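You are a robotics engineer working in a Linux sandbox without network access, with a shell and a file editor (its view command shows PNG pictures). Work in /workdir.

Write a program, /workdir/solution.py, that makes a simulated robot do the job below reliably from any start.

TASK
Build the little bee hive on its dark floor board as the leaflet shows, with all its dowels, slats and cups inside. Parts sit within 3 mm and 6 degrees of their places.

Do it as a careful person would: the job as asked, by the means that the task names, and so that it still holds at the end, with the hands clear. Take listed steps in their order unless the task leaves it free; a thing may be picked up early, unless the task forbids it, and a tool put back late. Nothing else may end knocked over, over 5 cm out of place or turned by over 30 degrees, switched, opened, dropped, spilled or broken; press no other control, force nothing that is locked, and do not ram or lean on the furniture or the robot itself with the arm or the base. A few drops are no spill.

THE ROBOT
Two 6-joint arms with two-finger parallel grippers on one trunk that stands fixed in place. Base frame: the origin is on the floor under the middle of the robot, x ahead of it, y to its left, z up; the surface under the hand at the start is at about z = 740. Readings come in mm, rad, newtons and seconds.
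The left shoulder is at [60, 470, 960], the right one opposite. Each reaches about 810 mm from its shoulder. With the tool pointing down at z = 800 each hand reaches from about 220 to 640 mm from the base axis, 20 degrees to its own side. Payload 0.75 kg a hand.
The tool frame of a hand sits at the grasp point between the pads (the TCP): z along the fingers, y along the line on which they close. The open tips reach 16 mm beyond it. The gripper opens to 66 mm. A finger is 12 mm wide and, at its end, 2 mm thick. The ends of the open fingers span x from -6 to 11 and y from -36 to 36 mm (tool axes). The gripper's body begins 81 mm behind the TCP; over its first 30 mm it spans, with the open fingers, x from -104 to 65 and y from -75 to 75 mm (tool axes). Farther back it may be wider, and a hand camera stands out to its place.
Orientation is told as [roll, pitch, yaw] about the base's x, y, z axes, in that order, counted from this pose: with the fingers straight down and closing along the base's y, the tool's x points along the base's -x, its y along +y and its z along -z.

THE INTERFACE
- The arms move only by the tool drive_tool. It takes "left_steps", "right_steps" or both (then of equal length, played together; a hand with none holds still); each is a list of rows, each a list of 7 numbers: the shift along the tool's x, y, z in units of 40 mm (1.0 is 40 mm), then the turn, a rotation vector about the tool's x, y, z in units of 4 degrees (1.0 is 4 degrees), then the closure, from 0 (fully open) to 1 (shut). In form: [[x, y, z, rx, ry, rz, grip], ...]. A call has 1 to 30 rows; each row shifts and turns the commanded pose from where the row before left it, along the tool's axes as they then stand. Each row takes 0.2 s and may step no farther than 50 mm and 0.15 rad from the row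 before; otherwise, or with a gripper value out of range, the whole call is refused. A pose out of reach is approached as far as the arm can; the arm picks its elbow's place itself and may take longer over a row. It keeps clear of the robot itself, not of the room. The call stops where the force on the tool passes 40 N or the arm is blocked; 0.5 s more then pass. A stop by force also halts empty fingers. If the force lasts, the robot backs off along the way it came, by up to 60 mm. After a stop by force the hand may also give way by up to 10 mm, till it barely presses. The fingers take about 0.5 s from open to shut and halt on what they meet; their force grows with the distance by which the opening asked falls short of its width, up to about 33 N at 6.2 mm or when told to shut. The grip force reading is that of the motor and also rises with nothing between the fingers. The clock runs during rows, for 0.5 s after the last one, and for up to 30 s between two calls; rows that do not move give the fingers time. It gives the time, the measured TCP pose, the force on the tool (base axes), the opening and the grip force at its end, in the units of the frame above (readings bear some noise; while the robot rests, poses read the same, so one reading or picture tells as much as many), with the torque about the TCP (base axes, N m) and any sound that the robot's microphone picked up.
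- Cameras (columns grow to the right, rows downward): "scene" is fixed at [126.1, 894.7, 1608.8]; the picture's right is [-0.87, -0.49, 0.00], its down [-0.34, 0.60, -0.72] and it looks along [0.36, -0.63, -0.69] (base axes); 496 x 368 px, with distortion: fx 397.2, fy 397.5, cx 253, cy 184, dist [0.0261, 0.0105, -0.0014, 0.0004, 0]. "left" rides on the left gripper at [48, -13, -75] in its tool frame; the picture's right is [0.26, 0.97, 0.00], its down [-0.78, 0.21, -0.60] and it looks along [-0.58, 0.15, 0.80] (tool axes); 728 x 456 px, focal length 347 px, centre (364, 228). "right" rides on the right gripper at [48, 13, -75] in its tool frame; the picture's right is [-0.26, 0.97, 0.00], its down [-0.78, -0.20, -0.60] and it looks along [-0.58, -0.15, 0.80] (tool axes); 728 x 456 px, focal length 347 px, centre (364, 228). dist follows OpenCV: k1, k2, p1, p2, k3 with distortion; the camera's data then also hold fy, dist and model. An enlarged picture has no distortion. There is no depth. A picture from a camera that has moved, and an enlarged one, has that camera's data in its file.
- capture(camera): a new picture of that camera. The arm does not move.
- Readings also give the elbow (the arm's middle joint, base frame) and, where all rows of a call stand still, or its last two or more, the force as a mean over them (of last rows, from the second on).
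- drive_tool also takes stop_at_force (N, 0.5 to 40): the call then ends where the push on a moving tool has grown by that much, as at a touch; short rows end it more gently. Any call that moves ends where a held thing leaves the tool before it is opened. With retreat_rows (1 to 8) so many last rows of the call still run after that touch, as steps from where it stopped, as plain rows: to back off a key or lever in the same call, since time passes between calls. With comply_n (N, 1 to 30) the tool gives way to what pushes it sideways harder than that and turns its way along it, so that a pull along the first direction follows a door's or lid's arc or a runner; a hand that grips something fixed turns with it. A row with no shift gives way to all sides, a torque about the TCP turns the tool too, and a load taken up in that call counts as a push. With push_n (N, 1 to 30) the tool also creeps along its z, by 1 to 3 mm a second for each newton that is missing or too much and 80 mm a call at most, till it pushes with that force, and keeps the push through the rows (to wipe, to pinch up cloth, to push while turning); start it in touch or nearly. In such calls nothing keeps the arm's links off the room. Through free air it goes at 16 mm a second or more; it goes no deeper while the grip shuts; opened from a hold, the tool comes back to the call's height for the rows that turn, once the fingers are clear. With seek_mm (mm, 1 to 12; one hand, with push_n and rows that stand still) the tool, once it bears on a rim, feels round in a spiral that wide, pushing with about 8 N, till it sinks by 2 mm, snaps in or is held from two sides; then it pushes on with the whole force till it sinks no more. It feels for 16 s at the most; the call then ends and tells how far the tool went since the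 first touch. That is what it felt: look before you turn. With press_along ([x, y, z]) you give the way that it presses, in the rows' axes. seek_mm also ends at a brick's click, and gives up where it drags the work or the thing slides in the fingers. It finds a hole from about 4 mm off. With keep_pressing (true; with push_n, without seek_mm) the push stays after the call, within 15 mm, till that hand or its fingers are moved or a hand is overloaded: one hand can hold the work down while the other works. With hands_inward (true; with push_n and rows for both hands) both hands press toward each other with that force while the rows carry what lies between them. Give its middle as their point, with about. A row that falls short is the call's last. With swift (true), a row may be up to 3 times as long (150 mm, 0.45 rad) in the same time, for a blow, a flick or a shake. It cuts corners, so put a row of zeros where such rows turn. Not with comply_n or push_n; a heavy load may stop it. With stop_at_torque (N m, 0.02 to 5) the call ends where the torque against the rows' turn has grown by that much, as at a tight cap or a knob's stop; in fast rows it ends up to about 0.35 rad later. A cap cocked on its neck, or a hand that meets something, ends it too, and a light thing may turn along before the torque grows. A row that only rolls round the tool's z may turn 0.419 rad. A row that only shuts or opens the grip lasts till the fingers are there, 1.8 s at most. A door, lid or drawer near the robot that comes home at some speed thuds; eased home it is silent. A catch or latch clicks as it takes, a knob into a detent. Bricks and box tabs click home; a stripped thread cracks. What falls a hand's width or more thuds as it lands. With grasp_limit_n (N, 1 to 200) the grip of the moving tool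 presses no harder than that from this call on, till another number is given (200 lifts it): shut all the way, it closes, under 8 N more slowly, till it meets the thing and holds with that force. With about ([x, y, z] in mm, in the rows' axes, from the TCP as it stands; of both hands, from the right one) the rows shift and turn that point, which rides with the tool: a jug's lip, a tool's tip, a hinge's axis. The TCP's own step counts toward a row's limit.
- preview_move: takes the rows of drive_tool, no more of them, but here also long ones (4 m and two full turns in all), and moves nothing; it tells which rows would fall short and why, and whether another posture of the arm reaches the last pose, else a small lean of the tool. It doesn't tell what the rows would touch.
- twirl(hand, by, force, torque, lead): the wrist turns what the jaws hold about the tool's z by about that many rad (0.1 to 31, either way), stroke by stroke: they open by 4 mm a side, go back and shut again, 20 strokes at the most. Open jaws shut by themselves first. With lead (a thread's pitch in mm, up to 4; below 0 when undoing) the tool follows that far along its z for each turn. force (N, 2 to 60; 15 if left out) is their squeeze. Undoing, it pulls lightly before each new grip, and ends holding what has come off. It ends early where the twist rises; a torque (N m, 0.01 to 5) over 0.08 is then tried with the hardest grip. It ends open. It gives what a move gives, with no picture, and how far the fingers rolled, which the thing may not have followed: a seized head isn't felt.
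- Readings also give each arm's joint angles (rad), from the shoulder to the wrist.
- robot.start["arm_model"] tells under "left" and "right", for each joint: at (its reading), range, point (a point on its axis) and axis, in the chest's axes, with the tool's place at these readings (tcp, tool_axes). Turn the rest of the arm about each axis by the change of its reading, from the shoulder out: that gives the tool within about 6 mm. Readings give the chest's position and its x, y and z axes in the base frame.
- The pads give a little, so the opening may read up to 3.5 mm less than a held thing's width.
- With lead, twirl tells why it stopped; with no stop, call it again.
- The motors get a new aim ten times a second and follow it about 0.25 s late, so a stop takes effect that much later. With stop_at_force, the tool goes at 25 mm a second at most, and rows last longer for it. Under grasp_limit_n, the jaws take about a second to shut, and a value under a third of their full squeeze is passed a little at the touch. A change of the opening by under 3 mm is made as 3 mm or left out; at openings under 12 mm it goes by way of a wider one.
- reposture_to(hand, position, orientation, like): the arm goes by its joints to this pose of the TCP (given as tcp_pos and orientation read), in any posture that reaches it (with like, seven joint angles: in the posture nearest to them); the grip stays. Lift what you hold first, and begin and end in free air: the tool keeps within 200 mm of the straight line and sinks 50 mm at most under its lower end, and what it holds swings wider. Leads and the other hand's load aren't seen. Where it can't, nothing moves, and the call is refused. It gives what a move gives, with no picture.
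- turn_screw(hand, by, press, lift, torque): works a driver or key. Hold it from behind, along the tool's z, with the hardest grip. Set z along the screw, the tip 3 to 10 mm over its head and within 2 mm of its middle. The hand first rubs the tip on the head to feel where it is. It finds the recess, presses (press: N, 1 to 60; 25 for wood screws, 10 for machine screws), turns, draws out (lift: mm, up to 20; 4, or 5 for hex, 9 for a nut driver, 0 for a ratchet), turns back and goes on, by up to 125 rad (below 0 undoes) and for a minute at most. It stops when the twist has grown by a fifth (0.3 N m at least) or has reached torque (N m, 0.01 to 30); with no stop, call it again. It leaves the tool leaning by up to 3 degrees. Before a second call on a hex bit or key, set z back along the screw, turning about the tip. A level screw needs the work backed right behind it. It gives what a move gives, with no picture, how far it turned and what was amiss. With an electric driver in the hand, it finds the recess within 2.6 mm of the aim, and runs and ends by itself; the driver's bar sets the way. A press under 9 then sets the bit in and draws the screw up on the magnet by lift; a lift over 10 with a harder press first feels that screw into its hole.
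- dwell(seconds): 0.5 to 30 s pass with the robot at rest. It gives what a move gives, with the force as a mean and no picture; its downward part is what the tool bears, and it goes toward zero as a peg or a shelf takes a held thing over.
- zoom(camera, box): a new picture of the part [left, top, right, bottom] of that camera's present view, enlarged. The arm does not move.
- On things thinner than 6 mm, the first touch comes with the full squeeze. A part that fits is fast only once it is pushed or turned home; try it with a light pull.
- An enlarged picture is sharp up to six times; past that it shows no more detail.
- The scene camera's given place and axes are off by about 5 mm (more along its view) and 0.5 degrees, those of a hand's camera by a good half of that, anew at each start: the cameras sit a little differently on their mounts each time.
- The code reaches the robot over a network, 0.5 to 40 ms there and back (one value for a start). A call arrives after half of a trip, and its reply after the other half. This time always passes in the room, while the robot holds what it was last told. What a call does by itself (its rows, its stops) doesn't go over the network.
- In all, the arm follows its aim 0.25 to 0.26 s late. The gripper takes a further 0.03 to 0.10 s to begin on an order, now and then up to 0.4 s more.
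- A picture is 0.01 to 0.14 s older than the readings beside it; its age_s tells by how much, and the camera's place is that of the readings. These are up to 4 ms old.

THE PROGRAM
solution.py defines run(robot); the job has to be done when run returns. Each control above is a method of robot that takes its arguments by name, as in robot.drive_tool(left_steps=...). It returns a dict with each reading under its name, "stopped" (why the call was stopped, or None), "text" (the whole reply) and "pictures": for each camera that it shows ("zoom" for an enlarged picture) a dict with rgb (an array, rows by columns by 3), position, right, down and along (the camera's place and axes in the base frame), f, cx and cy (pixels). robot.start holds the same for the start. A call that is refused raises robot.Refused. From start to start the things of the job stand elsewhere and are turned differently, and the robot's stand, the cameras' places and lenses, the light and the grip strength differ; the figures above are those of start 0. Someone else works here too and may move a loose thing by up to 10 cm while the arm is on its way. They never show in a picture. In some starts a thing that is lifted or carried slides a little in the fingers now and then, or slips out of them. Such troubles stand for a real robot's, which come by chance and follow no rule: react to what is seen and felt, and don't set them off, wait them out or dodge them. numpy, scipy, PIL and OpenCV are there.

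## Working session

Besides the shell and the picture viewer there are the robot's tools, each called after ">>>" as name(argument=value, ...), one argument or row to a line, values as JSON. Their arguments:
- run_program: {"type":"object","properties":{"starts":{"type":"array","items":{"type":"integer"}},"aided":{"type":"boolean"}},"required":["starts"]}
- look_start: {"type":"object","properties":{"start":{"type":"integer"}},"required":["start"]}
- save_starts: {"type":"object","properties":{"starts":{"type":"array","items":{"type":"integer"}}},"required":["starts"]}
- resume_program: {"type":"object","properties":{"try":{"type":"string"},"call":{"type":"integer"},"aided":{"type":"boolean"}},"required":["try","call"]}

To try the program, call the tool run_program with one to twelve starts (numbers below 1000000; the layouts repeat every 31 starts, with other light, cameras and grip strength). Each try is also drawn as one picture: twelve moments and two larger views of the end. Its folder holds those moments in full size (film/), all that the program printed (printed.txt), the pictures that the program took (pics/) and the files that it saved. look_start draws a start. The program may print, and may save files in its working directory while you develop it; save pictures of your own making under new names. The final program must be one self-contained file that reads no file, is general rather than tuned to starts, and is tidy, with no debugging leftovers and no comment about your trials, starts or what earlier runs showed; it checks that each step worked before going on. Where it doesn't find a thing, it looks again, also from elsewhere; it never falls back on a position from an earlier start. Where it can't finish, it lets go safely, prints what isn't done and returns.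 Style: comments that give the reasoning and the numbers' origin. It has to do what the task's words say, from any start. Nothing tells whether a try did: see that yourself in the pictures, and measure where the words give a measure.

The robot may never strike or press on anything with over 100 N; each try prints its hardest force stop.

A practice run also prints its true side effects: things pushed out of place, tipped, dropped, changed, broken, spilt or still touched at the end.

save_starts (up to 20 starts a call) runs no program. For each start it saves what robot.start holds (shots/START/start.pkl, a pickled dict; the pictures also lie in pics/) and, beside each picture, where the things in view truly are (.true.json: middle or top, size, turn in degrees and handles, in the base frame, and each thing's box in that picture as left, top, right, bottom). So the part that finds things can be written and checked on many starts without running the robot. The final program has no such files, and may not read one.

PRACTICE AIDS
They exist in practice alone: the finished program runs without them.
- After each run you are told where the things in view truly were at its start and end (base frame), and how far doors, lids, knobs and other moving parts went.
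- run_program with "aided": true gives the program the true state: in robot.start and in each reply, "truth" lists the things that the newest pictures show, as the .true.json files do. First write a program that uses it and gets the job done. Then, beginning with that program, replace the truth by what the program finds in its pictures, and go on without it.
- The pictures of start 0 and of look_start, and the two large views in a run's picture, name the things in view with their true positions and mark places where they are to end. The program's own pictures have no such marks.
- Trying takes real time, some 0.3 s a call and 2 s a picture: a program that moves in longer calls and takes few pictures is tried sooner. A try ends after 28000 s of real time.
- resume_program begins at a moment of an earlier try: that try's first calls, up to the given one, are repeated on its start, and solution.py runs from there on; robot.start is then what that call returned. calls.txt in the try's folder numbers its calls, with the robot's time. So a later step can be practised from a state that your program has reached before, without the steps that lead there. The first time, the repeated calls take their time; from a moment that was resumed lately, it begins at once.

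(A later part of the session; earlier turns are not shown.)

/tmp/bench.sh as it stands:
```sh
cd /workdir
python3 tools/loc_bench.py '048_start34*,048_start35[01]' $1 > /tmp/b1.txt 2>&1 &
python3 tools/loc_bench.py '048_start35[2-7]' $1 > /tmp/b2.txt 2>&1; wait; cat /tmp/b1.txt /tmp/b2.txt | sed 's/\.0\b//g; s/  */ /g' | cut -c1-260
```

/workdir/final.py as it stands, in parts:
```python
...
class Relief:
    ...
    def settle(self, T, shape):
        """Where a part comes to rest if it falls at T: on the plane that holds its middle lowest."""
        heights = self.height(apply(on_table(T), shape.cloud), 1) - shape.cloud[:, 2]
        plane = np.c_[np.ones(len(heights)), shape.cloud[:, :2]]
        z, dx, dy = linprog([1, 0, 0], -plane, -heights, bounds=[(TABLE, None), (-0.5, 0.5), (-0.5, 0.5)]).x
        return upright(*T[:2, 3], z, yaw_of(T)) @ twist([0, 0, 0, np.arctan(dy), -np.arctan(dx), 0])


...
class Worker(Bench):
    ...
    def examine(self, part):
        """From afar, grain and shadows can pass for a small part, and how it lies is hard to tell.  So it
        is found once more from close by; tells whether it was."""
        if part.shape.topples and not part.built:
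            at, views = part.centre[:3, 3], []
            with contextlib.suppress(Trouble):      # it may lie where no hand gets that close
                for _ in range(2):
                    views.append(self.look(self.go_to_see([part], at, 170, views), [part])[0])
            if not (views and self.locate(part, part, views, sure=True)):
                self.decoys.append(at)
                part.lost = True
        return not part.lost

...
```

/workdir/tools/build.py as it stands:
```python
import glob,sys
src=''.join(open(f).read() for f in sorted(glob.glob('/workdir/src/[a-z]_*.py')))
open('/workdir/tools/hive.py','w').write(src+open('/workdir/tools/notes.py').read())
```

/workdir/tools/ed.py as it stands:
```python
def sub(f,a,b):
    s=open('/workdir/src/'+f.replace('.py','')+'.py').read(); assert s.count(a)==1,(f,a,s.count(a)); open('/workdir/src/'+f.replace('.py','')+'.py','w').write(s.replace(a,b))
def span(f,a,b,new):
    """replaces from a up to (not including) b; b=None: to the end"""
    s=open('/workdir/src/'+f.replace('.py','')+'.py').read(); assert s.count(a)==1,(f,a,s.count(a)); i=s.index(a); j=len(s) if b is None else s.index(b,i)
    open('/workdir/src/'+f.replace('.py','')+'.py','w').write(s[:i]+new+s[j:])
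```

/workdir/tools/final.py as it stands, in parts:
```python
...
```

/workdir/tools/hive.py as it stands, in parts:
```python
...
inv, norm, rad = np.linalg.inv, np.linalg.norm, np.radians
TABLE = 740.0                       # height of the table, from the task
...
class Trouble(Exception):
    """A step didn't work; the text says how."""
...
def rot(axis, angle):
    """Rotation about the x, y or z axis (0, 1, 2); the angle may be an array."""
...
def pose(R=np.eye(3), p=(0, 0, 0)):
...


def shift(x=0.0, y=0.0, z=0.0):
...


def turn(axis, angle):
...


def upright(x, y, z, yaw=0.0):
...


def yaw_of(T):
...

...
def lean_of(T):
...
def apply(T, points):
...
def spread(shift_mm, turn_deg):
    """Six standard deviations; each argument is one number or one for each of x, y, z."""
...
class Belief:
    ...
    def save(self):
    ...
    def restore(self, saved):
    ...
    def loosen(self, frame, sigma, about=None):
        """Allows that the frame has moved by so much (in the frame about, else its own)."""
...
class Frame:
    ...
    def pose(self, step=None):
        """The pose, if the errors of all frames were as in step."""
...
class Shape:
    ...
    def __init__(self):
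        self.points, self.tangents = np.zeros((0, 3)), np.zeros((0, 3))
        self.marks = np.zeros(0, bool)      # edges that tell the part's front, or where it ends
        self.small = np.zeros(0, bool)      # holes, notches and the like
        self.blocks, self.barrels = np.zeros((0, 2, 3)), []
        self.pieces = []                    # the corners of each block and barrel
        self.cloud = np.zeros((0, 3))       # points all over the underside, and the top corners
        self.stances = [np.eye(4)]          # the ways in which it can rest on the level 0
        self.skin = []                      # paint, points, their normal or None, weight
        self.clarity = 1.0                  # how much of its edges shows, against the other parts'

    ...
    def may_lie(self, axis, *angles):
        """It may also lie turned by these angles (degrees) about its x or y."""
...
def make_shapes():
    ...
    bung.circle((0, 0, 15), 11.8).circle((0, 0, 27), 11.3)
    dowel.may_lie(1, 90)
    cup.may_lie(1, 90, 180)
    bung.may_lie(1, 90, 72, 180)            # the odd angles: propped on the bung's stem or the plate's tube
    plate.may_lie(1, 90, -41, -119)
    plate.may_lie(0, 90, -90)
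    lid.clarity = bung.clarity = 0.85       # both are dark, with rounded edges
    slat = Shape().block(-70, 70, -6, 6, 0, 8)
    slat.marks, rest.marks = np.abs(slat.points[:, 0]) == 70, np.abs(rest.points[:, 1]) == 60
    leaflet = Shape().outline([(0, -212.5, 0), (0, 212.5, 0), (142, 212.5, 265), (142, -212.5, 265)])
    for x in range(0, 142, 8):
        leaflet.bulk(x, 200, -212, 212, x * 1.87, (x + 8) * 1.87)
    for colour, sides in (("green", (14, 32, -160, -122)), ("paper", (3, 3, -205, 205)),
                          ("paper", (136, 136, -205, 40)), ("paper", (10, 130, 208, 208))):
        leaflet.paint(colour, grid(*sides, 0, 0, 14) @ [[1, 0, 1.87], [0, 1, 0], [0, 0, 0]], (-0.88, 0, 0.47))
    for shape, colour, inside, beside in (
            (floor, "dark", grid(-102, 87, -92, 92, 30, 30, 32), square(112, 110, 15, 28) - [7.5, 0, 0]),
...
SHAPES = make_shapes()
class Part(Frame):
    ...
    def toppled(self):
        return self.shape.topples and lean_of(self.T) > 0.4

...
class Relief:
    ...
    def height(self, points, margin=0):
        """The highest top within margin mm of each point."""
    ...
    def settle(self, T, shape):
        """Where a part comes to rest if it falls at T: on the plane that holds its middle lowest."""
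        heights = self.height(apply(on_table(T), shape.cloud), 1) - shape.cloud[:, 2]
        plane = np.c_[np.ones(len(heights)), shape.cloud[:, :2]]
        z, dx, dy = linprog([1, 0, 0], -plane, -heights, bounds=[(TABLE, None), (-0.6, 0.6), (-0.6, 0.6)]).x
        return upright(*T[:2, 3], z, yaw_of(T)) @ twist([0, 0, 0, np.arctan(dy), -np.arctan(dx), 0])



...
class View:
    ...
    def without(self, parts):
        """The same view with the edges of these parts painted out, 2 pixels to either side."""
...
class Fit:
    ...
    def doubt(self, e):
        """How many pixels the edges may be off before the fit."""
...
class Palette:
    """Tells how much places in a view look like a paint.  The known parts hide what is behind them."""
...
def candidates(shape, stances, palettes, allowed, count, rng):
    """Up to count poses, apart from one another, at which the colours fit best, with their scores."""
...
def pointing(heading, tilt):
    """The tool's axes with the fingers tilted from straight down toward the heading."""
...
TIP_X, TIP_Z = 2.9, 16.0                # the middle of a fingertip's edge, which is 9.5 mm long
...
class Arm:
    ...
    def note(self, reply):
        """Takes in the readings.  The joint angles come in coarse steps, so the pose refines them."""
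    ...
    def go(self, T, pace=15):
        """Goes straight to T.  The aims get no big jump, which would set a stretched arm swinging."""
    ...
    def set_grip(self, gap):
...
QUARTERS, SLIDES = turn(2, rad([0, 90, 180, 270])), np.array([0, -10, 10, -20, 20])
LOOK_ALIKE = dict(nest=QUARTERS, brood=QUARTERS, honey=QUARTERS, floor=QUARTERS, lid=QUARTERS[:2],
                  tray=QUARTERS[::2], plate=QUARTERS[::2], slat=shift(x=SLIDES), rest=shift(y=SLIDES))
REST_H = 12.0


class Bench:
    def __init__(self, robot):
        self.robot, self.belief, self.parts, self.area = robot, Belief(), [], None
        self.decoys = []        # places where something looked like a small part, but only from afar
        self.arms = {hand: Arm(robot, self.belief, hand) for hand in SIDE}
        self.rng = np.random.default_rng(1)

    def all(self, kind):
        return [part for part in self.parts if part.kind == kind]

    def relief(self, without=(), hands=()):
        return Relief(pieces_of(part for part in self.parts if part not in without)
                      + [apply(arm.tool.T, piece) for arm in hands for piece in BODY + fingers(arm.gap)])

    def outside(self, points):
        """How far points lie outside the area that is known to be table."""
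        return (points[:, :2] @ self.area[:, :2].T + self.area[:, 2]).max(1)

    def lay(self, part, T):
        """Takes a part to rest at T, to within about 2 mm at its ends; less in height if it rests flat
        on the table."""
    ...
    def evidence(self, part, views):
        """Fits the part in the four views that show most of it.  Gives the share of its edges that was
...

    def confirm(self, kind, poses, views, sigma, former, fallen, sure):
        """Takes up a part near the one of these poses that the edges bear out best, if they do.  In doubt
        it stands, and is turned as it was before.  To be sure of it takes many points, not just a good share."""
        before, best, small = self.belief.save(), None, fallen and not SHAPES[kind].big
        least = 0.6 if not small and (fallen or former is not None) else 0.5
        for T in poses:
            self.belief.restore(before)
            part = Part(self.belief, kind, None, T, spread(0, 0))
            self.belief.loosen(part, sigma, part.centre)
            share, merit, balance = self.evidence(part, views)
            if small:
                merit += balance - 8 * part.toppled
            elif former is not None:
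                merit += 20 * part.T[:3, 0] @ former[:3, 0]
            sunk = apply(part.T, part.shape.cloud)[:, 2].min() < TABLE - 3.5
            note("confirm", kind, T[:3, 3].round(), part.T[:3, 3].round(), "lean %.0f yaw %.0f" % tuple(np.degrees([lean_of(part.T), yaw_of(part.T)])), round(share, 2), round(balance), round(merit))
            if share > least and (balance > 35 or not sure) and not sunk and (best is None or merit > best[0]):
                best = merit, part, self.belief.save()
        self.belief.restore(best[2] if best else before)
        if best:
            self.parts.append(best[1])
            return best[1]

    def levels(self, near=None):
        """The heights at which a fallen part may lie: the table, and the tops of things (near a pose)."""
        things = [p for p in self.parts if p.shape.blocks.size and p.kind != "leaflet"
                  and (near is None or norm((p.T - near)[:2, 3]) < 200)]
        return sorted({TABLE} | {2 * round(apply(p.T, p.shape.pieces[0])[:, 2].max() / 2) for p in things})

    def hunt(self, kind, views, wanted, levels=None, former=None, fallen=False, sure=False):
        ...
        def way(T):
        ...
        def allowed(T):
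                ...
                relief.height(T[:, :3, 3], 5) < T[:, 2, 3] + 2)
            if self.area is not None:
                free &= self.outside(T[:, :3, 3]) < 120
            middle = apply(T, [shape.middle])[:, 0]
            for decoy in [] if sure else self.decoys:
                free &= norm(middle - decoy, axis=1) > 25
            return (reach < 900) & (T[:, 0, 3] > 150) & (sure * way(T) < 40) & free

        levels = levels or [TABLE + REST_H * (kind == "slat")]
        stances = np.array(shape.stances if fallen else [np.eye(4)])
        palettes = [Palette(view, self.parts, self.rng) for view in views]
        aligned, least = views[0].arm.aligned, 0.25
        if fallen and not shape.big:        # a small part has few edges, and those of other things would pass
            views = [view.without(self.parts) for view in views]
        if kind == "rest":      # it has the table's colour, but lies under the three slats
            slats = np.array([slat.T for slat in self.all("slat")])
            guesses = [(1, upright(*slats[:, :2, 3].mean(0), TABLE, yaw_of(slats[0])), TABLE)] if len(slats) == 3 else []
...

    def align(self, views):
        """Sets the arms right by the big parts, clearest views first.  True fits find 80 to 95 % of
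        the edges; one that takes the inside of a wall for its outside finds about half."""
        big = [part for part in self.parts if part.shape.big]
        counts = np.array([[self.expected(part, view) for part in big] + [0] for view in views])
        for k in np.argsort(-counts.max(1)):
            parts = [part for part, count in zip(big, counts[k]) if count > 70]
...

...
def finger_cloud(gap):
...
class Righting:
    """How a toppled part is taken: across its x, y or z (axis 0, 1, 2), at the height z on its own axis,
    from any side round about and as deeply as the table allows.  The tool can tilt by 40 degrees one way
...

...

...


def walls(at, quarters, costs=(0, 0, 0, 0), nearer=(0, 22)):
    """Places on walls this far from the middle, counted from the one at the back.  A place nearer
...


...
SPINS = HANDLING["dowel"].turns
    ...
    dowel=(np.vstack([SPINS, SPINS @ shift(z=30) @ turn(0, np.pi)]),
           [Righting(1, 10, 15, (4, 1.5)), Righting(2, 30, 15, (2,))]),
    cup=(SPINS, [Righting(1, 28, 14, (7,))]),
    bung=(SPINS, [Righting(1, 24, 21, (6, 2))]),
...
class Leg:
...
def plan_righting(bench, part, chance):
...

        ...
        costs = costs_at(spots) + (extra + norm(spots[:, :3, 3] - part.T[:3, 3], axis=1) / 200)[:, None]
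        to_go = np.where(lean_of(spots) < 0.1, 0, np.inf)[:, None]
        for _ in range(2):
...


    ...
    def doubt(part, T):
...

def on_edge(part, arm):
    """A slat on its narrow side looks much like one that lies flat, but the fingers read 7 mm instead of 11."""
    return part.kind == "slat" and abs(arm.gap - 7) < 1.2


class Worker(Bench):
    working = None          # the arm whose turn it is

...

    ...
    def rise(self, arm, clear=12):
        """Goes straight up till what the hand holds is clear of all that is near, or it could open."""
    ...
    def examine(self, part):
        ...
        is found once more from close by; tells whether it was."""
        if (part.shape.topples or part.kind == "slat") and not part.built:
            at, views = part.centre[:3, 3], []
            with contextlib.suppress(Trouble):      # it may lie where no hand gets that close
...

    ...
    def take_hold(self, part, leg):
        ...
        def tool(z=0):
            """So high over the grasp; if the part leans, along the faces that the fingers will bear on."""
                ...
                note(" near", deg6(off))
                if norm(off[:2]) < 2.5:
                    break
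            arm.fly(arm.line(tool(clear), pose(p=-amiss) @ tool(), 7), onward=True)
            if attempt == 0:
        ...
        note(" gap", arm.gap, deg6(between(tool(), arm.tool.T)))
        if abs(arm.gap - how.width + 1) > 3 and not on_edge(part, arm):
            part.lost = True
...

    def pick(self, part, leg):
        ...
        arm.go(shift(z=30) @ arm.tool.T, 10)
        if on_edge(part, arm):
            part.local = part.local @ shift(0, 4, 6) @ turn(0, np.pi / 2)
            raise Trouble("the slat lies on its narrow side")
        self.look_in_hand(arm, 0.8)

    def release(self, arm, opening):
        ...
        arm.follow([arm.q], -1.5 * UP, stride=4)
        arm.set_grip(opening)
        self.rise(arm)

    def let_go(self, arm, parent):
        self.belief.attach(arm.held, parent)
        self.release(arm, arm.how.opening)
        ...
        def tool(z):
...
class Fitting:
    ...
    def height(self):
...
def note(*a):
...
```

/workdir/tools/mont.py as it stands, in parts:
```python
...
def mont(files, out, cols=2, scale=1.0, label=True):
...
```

View /workdir/view/m.jpg

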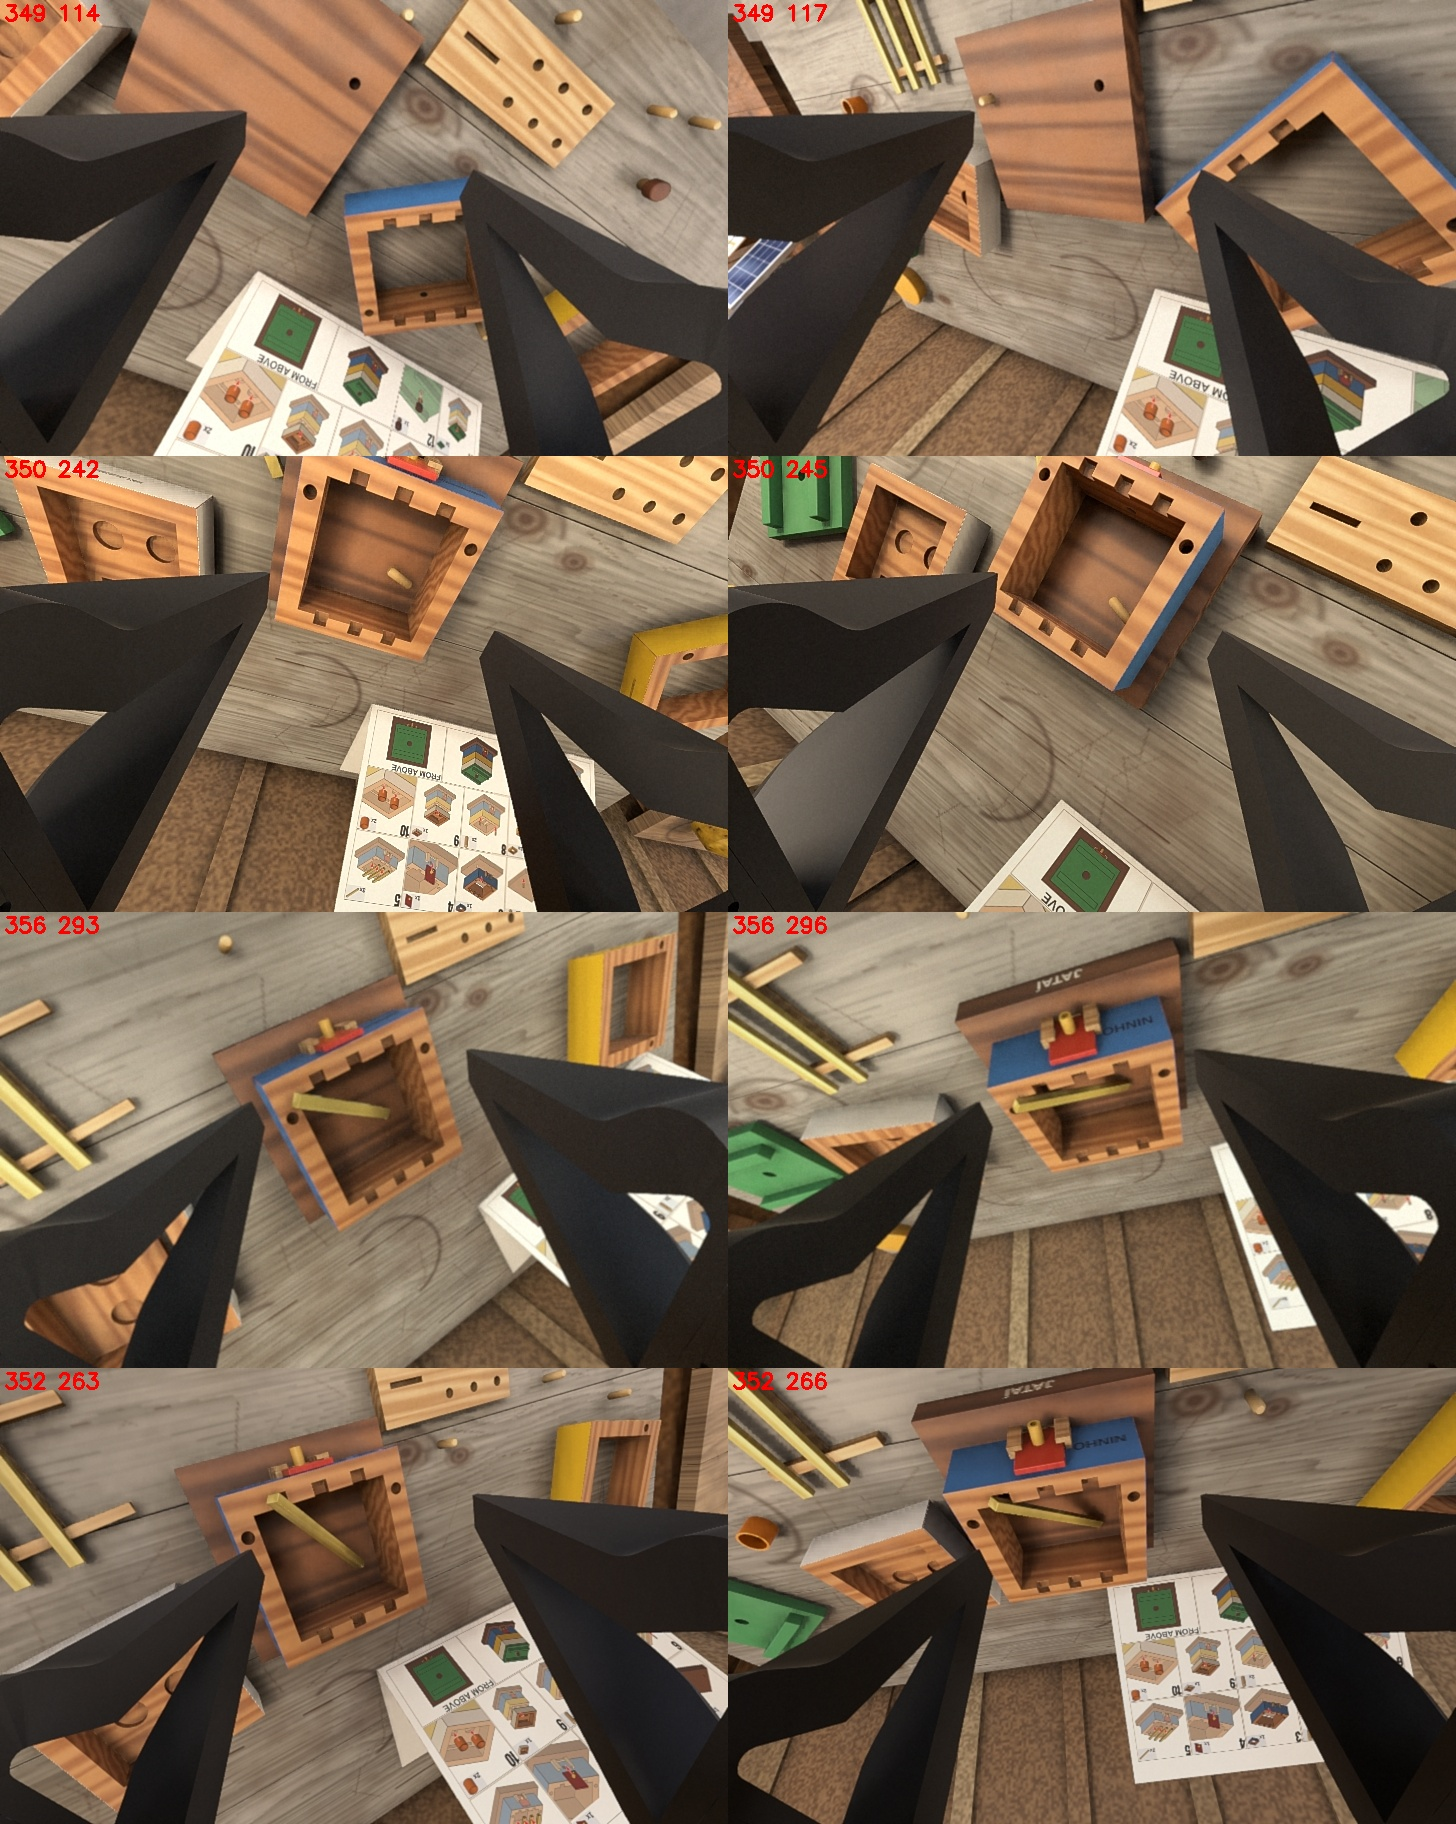

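```bash
cd /workdir; awk '$1>=368 && $1<=379' runs/048_start355/log.txt | grep -v confirm | cut -c1-160 | tail -14; echo; awk '$1>=130 && $1<=160' runs/048_start346/log.txt | grep -v "confirm\|REPLY\|travel" | cut -c1-130 | tail -32; python3 - <<'EOF'
import sys; sys.path.insert(0,'tools')
from mont import mont
import os
f=['runs/048_start346/see/%s'%x for x in sorted(os.listdir('runs/048_start346/see')) if 130<=int(x[:4])<=145][:4]
mont(f,'view/m.jpg',2,0.9)
EOF
```

```text
368   see examine ne86/426 ho92/161 fl85/20 sl88/29 sl82/38 re89/97 pl81/105
368 score 1
368 FOUND slat [-5.1 -2.3  6.0  1.2 -0.5 -0.6] [525.9  -1.3 829.9] lean 1.3
368 LEG slat left True tilt 35 [525.9  -1.3 829.9] [554.9  33.1 821.2]
370 travel right 25 [ 1.1 -0.7  0.4 -0.2  0.0  0.4]
372 travel left 25 [-2.7 -2.1 -0.3  0.2  0.1 -0.5]
373   see take_hold ne87/377 ho92/268 fl97/26 sl81/96 sl86/100 sl83/112
375  near [ 1.1  0.6 -0.3 -0.2 -0.1  0.1]
377   see take_hold ne90/292 ho84/163 fl98/24 sl74/106 sl78/81 sl70/84 pl96/13
377  down [-0.8  1.1 -2.2  1.1  1.2  0.5] [-2.8  4.7  0.4]
378  gap 19.5 [-1.8 -0.6 -4.3  1.3  1.2  0.3]
378 TROUBLE the fingers missed the slat

130   see examine ne85/43 fl93/150 tr77/354
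130 score 1.6
130 FOUND dowel [ -1.3  29.2   1.5  -8.5  -1.8 178.2] [380.8 158.2 747.4] lean 89.9
130 LEG dowel left Righting cost 27 lean 90 > 90 tilts [-13.8  -0.0] [380.8 158.2 747.4] [295.9 450.3 745.0]
133   see take_hold fl97/88 tr88/135 do80/51 do62/108 do81/70 do92/6
135  near [ 5.1  1.1  9.2 -0.3 -0.8  0.6]
136  near [ 5.4  0.9  9.4 -0.4 -0.7  0.4]
137  near [ 5.1  0.4  9.1 -0.3 -0.8  0.4]
138 TROUBLE the left arm was stopped: stopped in row 2 (left hand): the force on the tool passed its limit at 48 N (the readings a
139 LEG dowel left Righting cost 30 lean 92 > 90 tilts [-22.4 -10.0] [382.7 129.7 749.2] [298.5 574.9 745.0]
141   see take_hold fl92/170 tr91/123 re75/8 do87/33 do69/104 do74/68 do62/35
143  near [ 6.5  0.7  9.7 -0.4 -1.0  0.6]
144  near [ 6.1 -0.3  9.5 -0.2 -1.0  0.2]
145  near [ 5.3 -0.1  9.3 -0.6 -0.9  0.5]
146 TROUBLE the left arm was stopped: stopped in row 3 (left hand): the force on the tool passed its limit at 46 N (the readings a
147 LEG dowel left Righting cost 26 lean 85 > 90 tilts [-17.2 -20.0] [380.7 159.6 747.0] [296.6 474.0 745.0]
149   see take_hold fl94/185 tr88/130 sl71/18 re78/22 do85/57 do77/103 do82/68 do92/15
151  near [ 3.5  3.1  5.2 -0.3 -0.3  0.5]
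152  near [ 1.9  1.9  4.7 -0.2 -0.4  0.3]
153  near [ 2.5  1.6  4.9 -0.0 -0.4  0.3]
155   see take_hold fl18/77 tr93/95 re87/9 do84/98 do76/65 do81/108
155   see take_hold fl86/109 tr95/95 re84/24 do84/98 do73/98 do81/107
155   RETRY True 0.23 0.84
155  down [ 8.5 -8.4 19.1  1.0 -1.8 -0.7] [-11.7  14.0  31.8]
157  near [-1.2  1.9 -2.3  0.2  0.2 -0.4]
158  down [-1.2 -0.7  0.3  0.0 -0.1 -0.1] [-1.8  1.8  0.8]
159  gap 29.1 [-0.5 -1.5 -0.3  0.1 -0.0 -0.0]
```

View /workdir/view/m.jpg

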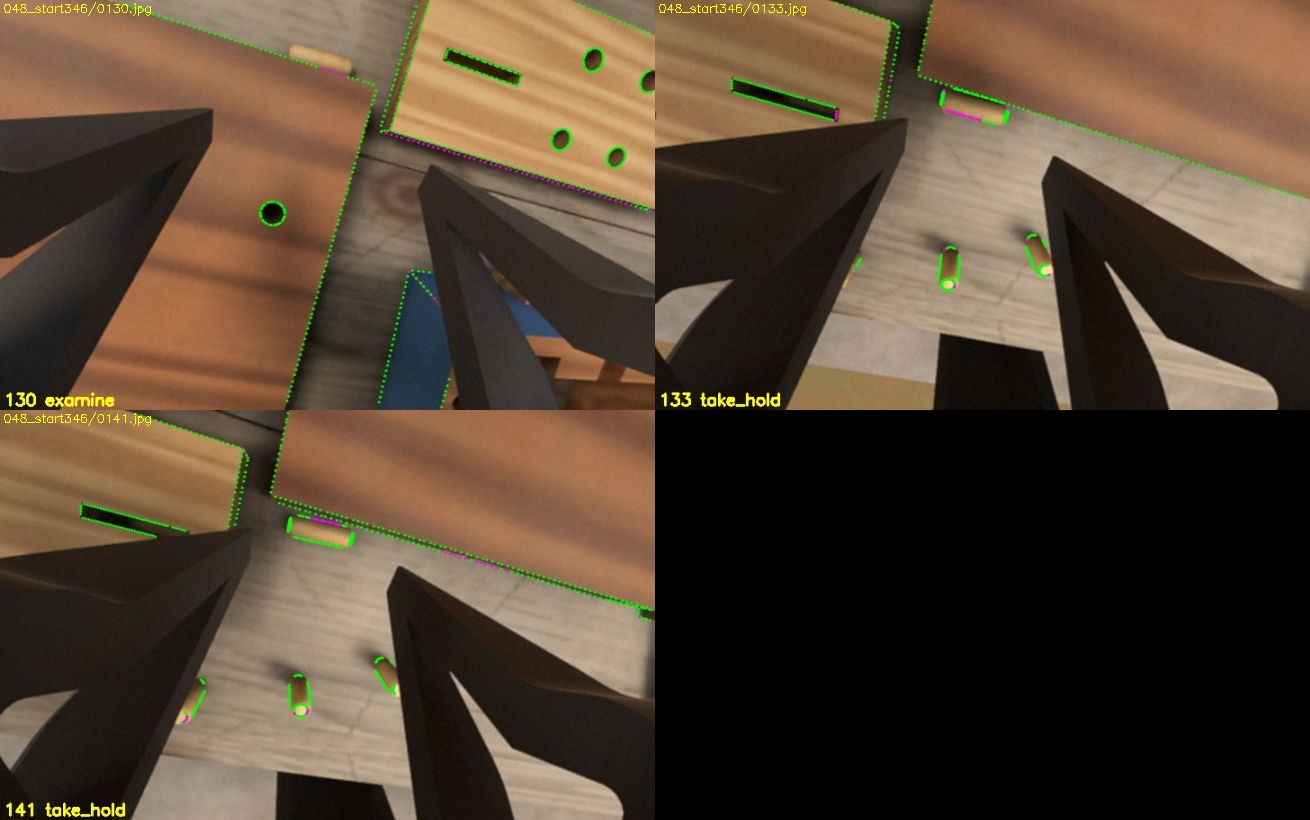

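```bash
cd /workdir; cat > /tmp/e50.py <<'EOF'
import sys; sys.path.insert(0,'/workdir/tools')
from ed import *
sub('c_shapes','''        self.skin = []      ''','''        self.topples_at = 0.4               # leaning by more rad than this, it doesn't come back upright
        self.skin = []      ''')
sub('c_shapes','''    slat.marks, rest.marks =''','''    slat.may_lie(0, 90, 45)                 # let go at 45 degrees, high enough for the lower finger, it falls flat
    slat.stances[2][2, 3], slat.topples_at = slat.stances[2][2, 3] + 8, np.arctan(12 / 8)
    slat.marks, rest.marks =''')
sub('c_shapes','''lean_of(self.T) > 0.4''','''lean_of(self.T) > self.shape.topples_at''')
sub('c_shapes','bounds=[(TABLE, None), (-0.6, 0.6), (-0.6, 0.6)]','bounds=[(TABLE, None), (-0.5, 0.5), (-0.5, 0.5)]')
sub('g_bench','''REST_H = 12.0

''','''REST_H = 12.0
PROPPED = turn(1, rad([0, 0, 9, 19, 29, 40])) @ shift(x=-70)        # a slat with one end down


def ways_to_lie(kind, T, level, relief, fallen, off):
    """Colours have put a part near T, within about off mm, but tell little of how it lies.  Gives the poses
    that its edges have to decide between, each with its doubt."""
    shape, poses = SHAPES[kind], T @ LOOK_ALIKE.get(kind, QUARTERS[:1])
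    sigma = spread([off, off, 0.1], [0.1, 0.1, 2 if kind == "rest" else 6])
    uneven = fallen and relief.height(apply(T, shape.cloud), int(off)).max() > TABLE
    if fallen and kind == "slat":
        poses = [T @ stance for T in poses for stance in shape.stances[:2]]
        sigma = spread([off, off, 4], 5) if uneven else sigma
    elif fallen and shape.topples:
        spots = upright(*apply(T, shape.middle)[:2], level, rad(np.arange(0, 360, 30)))
        poses = [spot @ stance for stance in shape.stances
                 for spot in (spots[:1] if shape.barrels and abs(stance[2, 2]) > 0.9 else spots)]
        sigma = spread([5, 5, 3], 10) if uneven else spread([5, 5, 0.2], [0.3, 0.3, 10])
    elif uneven:
        poses, sigma = relief.settle(T, shape) @ inv(T) @ poses, spread([off, off, 3], [2.5, 2.5, 6])
    return [(T, sigma) for T in poses]

''')
span('g_bench','''    def confirm(self''','''    def levels(self''','''    def confirm(self, kind, poses, views, former, fallen, sure):
        """Takes up a part near the one of these poses that the edges bear out best, if they do.  In doubt
        it stands, and is turned as it was before.  To be sure of it takes many points, not just a good share."""
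        before, best, small = self.belief.save(), None, fallen and SHAPES[kind].topples
        least = 0.6 if not small and (fallen or former is not None) else 0.5
        for T, sigma in poses:
            self.belief.restore(before)
            part = Part(self.belief, kind, None, T, spread(0, 0))
            self.belief.loosen(part, sigma, part.centre)
            share, merit, balance = self.evidence(part, views)
            if small:
                merit += balance - 8 * part.toppled
            elif former is not None:
                merit += 20 * part.T[:3, 0] @ former[:3, 0]
            sunk = apply(part.T, part.shape.cloud)[:, 2].min() < TABLE - 3.5
            note("confirm", kind, T[:3, 3].round(), part.T[:3, 3].round(), "lean %.0f yaw %.0f" % tuple(np.degrees([lean_of(part.T), yaw_of(part.T)])), round(share, 2), round(balance), round(merit))
            if share > least and balance > 6 * small + 29 * sure and not sunk and (best is None or merit > best[0]):
                best = merit, part, self.belief.save()
        self.belief.restore(best[2] if best else before)
        if best:
            self.parts.append(best[1])
            return best[1]

''')
span('g_bench','''        levels = levels or [TABLE''','''    def align(self''','''        levels, small = levels or [TABLE + REST_H * (kind == "slat")], fallen and shape.topples
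        stances = np.eye(4)[None] if not fallen else PROPPED if kind == "slat" else np.array(shape.stances)
        # Colours aren't judged in front of a known part; but a slat's are its own, and it may lean in a box.
        screens = [p for p in self.parts if not (fallen and kind == "slat" and p.kind in ("nest", "brood", "honey"))]
        palettes, aligned, least = [Palette(view, screens, self.rng) for view in views], views[0].arm.aligned, 0.25
        if kind == "rest":      # it has the table's colour, but lies under the three slats
            slats = np.array([slat.T for slat in self.all("slat")])
            guesses = [(1, upright(*slats[:, :2, 3].mean(0), TABLE, yaw_of(slats[0])), TABLE)] if len(slats) == 3 else []
        elif aligned:
            guesses = [(*guess, z) for z in levels for guess in candidates(
                shape, shift(z=z) @ stances, palettes, allowed, 2 * wanted + 2 + 2 * fallen, self.rng)]
            guesses.sort(key=lambda guess: way(guess[1]) / 250 - guess[0])
            least += 0.04 * len(views)
        else:                   # as yet the views don't agree with one another: each makes its own guess
            guesses = [(*guess, levels[0]) for p in palettes
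                       for guess in candidates(shape, shift(z=levels[0]) @ stances, [p], allowed, 1, self.rng)]
            guesses = sorted(guesses, key=lambda guess: -guess[0])[:4]
        off = 2 + np.ptp(shape.cloud[:, :2], axis=0).mean() / 20 + 15 * (not aligned)
        guesses = [(T, ways_to_lie(kind, T, level, relief, fallen, off)) for score, T, level in guesses if score > least]
        note("guesses", kind, len(guesses))
        if small:
            # It has few edges, and others could pass for them: the known ones are left out, and the best guess wins.
            poses = [pose for _, poses in guesses[:3 if sure else 8] for pose in poses]
            poses += [(former, spread(3, 5))] * sure
            return list(filter(None, [self.confirm(kind, poses, [view.without(self.parts) for view in views],
                                                   former, fallen, sure)]))
        for T, poses in guesses:
            if len(found) < wanted and (kind == "rest" or allowed(T[None])[0]):
                if part := self.confirm(kind, poses, views, former, fallen, sure):
                    found.append(part)
                    relief = self.relief()
        return found

''')
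sub('i_skills','''        if (part.shape.topples or part.kind == "slat") and not part.built:
''','''        if part.shape.topples and not part.built:
''')
sub('i_skills',''' > 3 and not on_edge(part, arm):''',''' > 3:''')
sub('i_skills','''        if on_edge(part, arm):
            part.local = part.local @ shift(0, 4, 6) @ turn(0, np.pi / 2)
            raise Trouble("the slat lies on its narrow side")
''','')
span('i_skills','''
def on_edge''','''
class Worker''','')
sub('i_skills','''                if norm(off[:2]) < 2.5:
                    break
''','''                if off[2] > 6:
                    raise Trouble("the hand has met something beside the %s" % part.kind)
                if norm(off[:2]) < 2.5:
                    break
''')
sub('i_skills','''        arm.set_grip(opening)
        self.rise(arm)
''','''        arm.set_grip(opening)
        if abs((T := arm.tool.T)[2, 1]) > 0.5:      # one finger is under the part, and has to slide out first
            arm.go(T @ shift(z=-20))
        self.rise(arm)
''')
span('h_plan','''    """How a toppled part is taken''','''def walls(''','''    """How a toppled part is taken: across its x, y or z (axis 0, 1, 2), at a place xs and the height z in its
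    frame, from any side round about and as deeply as the table allows.  The tool can tilt by 40 degrees one
    way and by 50 the other before it meets the table, so a leg can turn the part by a quarter."""

    turns, kg = np.eye(4)[None], 0.0

    def __init__(self, axis, width, z, insets, xs=(0,)):
        self.width, self.opening, self.fingers = width, width + 14, finger_cloud(width + 14)
        heading, tilt, inset, x = np.array(list(itertools.product((0, np.pi), rad(range(0, 360, 10)), insets, xs))).T
        R = [rot(2, np.pi / 2), np.eye(3), rot(0, np.pi / 2)][axis] @ pointing(heading, tilt)
        self.grasps = shift(x, 0, z) @ pose(R) @ shift(-TIP_X, 0, inset - TIP_Z)
        self.costs = (max(insets) - inset) / 2 + (x != 0)


''')
sub('h_plan','''Righting(2, 30, 15, (2,))]),
''','''Righting(2, 30, 15, (2,), xs=(0, 3))]),
    slat=(SPINS[:1], [Righting(2, 8, 4, (3,), xs=(0, -45, 45))]),
''')
sub('h_plan','''np.where(lean_of(spots) < 0.1, 0, np.inf)''','''np.where(lean_of(spots) < part.shape.topples_at, 0, np.inf)''')
EOF
python3 /tmp/e50.py; python3 tools/build.py; bash /tmp/bench.sh; for f in runs/04[267]*/log.txt; do grep " near " $f | sed 's/.*\[//; s/\]//' | awk '{print $3}'; done | sort -n | awk '{a[NR]=$1} END{print NR, a[1], a[int(NR*.5)], a[int(NR*.99)], a[NR-5],a[NR-3],a[NR-2],a[NR-1], a[NR]}'
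```

```text
346 116 dowel ([383, 145, 745], 90) | 2: ok [382 145 745] lean 90 err 1 | close: ok [382 144 746] lean 89 err 2 7s
346 304 slat ([356, -96, 756], 0) | 2: ok [354 -95 753] lean 3 err 3 | close: ok [355 -96 756] lean 1 err 1 7s
347 111 dowel ([402, 273, 785], 0) | 2: near [407 266 784] lean 6 err 8 | decoy: none | decoy: none 8s
348 109 dowel ([513, 199, 745], 90) | 2: ok [507 199 745] lean 90 err 6 | close: ok [507 199 746] lean 91 err 6 6s
348 289 slat ([383, -45, 746], 90) | 2: ok [377 -45 748] lean 98 err 6 | close: ok [377 -46 746] lean 90 err 6 | close: ok [377 -45 746] lean 91 err 6 8s
349 109 dowel ([385, 298, 755], 0) | 2: none | decoy: none 6s
350 110 dowel ([469, 187, 775], 90) | 2: ok [472 188 775] lean 91 err 3 | decoy: none | decoy: none 7s
350 237 slat ([414, -24, 752], 173) | 2: WRONG [411 286 801] lean 95 err 314 | close: ok [418 -25 750] lean 6 err 4 6s
351 112 dowel ([518, 158, 785], 0) | 2: ok [512 155 786] lean 3 err 7 | decoy: none 4s
352 108 dowel ([452, 320, 745], 90) | 2: ok [446 324 745] lean 90 err 7 | close: ok [447 323 745] lean 90 err 6 7s
352 258 slat ([480, 18, 807], 65) | 2: near [464 15 807] lean 41 err 16 3s
353 83 dowel ([365, 170, 745], 90) | 2: ok [360 169 745] lean 90 err 5 | close: ok [360 169 745] lean 90 err 5 4s
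353 258 slat ([484, 105, 806], 153) | 2: ok [482 106 806] lean 42 err 2 | close: ok [480 104 805] lean 28 err 4 7s
353 388 slat ([390, -141, 751], 8) | 2: ok [ 386 -142 749] lean 5 err 4 | close: ok [ 386 -141 750] lean 7 err 4 7s
354 83 dowel ([342, 90, 755], 0) | 2: WRONG [ 298 -119 757] lean 79 err 214 | decoy: none | decoy: none 5s
354 764 slat ([371, -219, 751], 7) | 2: near [ 373 -227 745] lean 16 err 10 | close: ok [ 377 -223 749] lean 7 err 8 7s
354 918 slat ([430, -125, 744], 0) | 2: near [ 435 -131 743] lean 4 err 8 | close: near [ 435 -131 744] lean 0 err 8 7s
355 207 slat ([429, -142, 755], 171) | 2: ok [ 435 -145 754] lean 9 err 7 | close: ok [ 434 -144 755] lean 9 err 6 8s
355 354 slat ([520, 2, 834], 0) | 2: near [530 1 828] lean 1 err 12 | close: near [527 -1 833] lean 2 err 8 6s
356 107 dowel ([373, 311, 745], 90) | 2: ok [369 310 745] lean 90 err 4 | close: ok [369 309 745] lean 90 err 5 8s
356 288 slat ([530, -44, 806], 152) | 2: near [520 -54 807] lean 30 err 14 4s
357 91 dowel ([502, -17, 785], 0) | 2: near [502 -25 786] lean 10 err 8 | decoy: none | decoy: none 10s
357 333 slat ([379, -185, 751], 8) | 2: ok [ 377 -191 754] lean 7 err 7 | close: ok [ 378 -191 750] lean 6 err 6 7s
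616 -8.7 -0.2 1.8 1.8 2.0 2.2 2.3 2.9
```

```bash
cd /workdir && ls && wc -l src/*.py && python3 tools/build.py && python3 tools/final.py | head -30
```

```text
final.py
old
pics
runs
shots
solution.py
src
start0
tools
view
   118 src/a_base.py
    90 src/b_belief.py
   287 src/c_shapes.py
   228 src/d_vision.py
    88 src/e_hunt.py
   338 src/f_arm.py
   218 src/g_bench.py
   322 src/h_plan.py
   326 src/i_skills.py
   440 src/j_job.py
  2455 total
long 1284 121 guesses = [(1, upright(*slats[:, :2, 3].mean(0), TABLE, yaw_
long 1295 121 guesses = [(T, ways_to_lie(kind, T, level, relief, fallen, o
2418 lines
```

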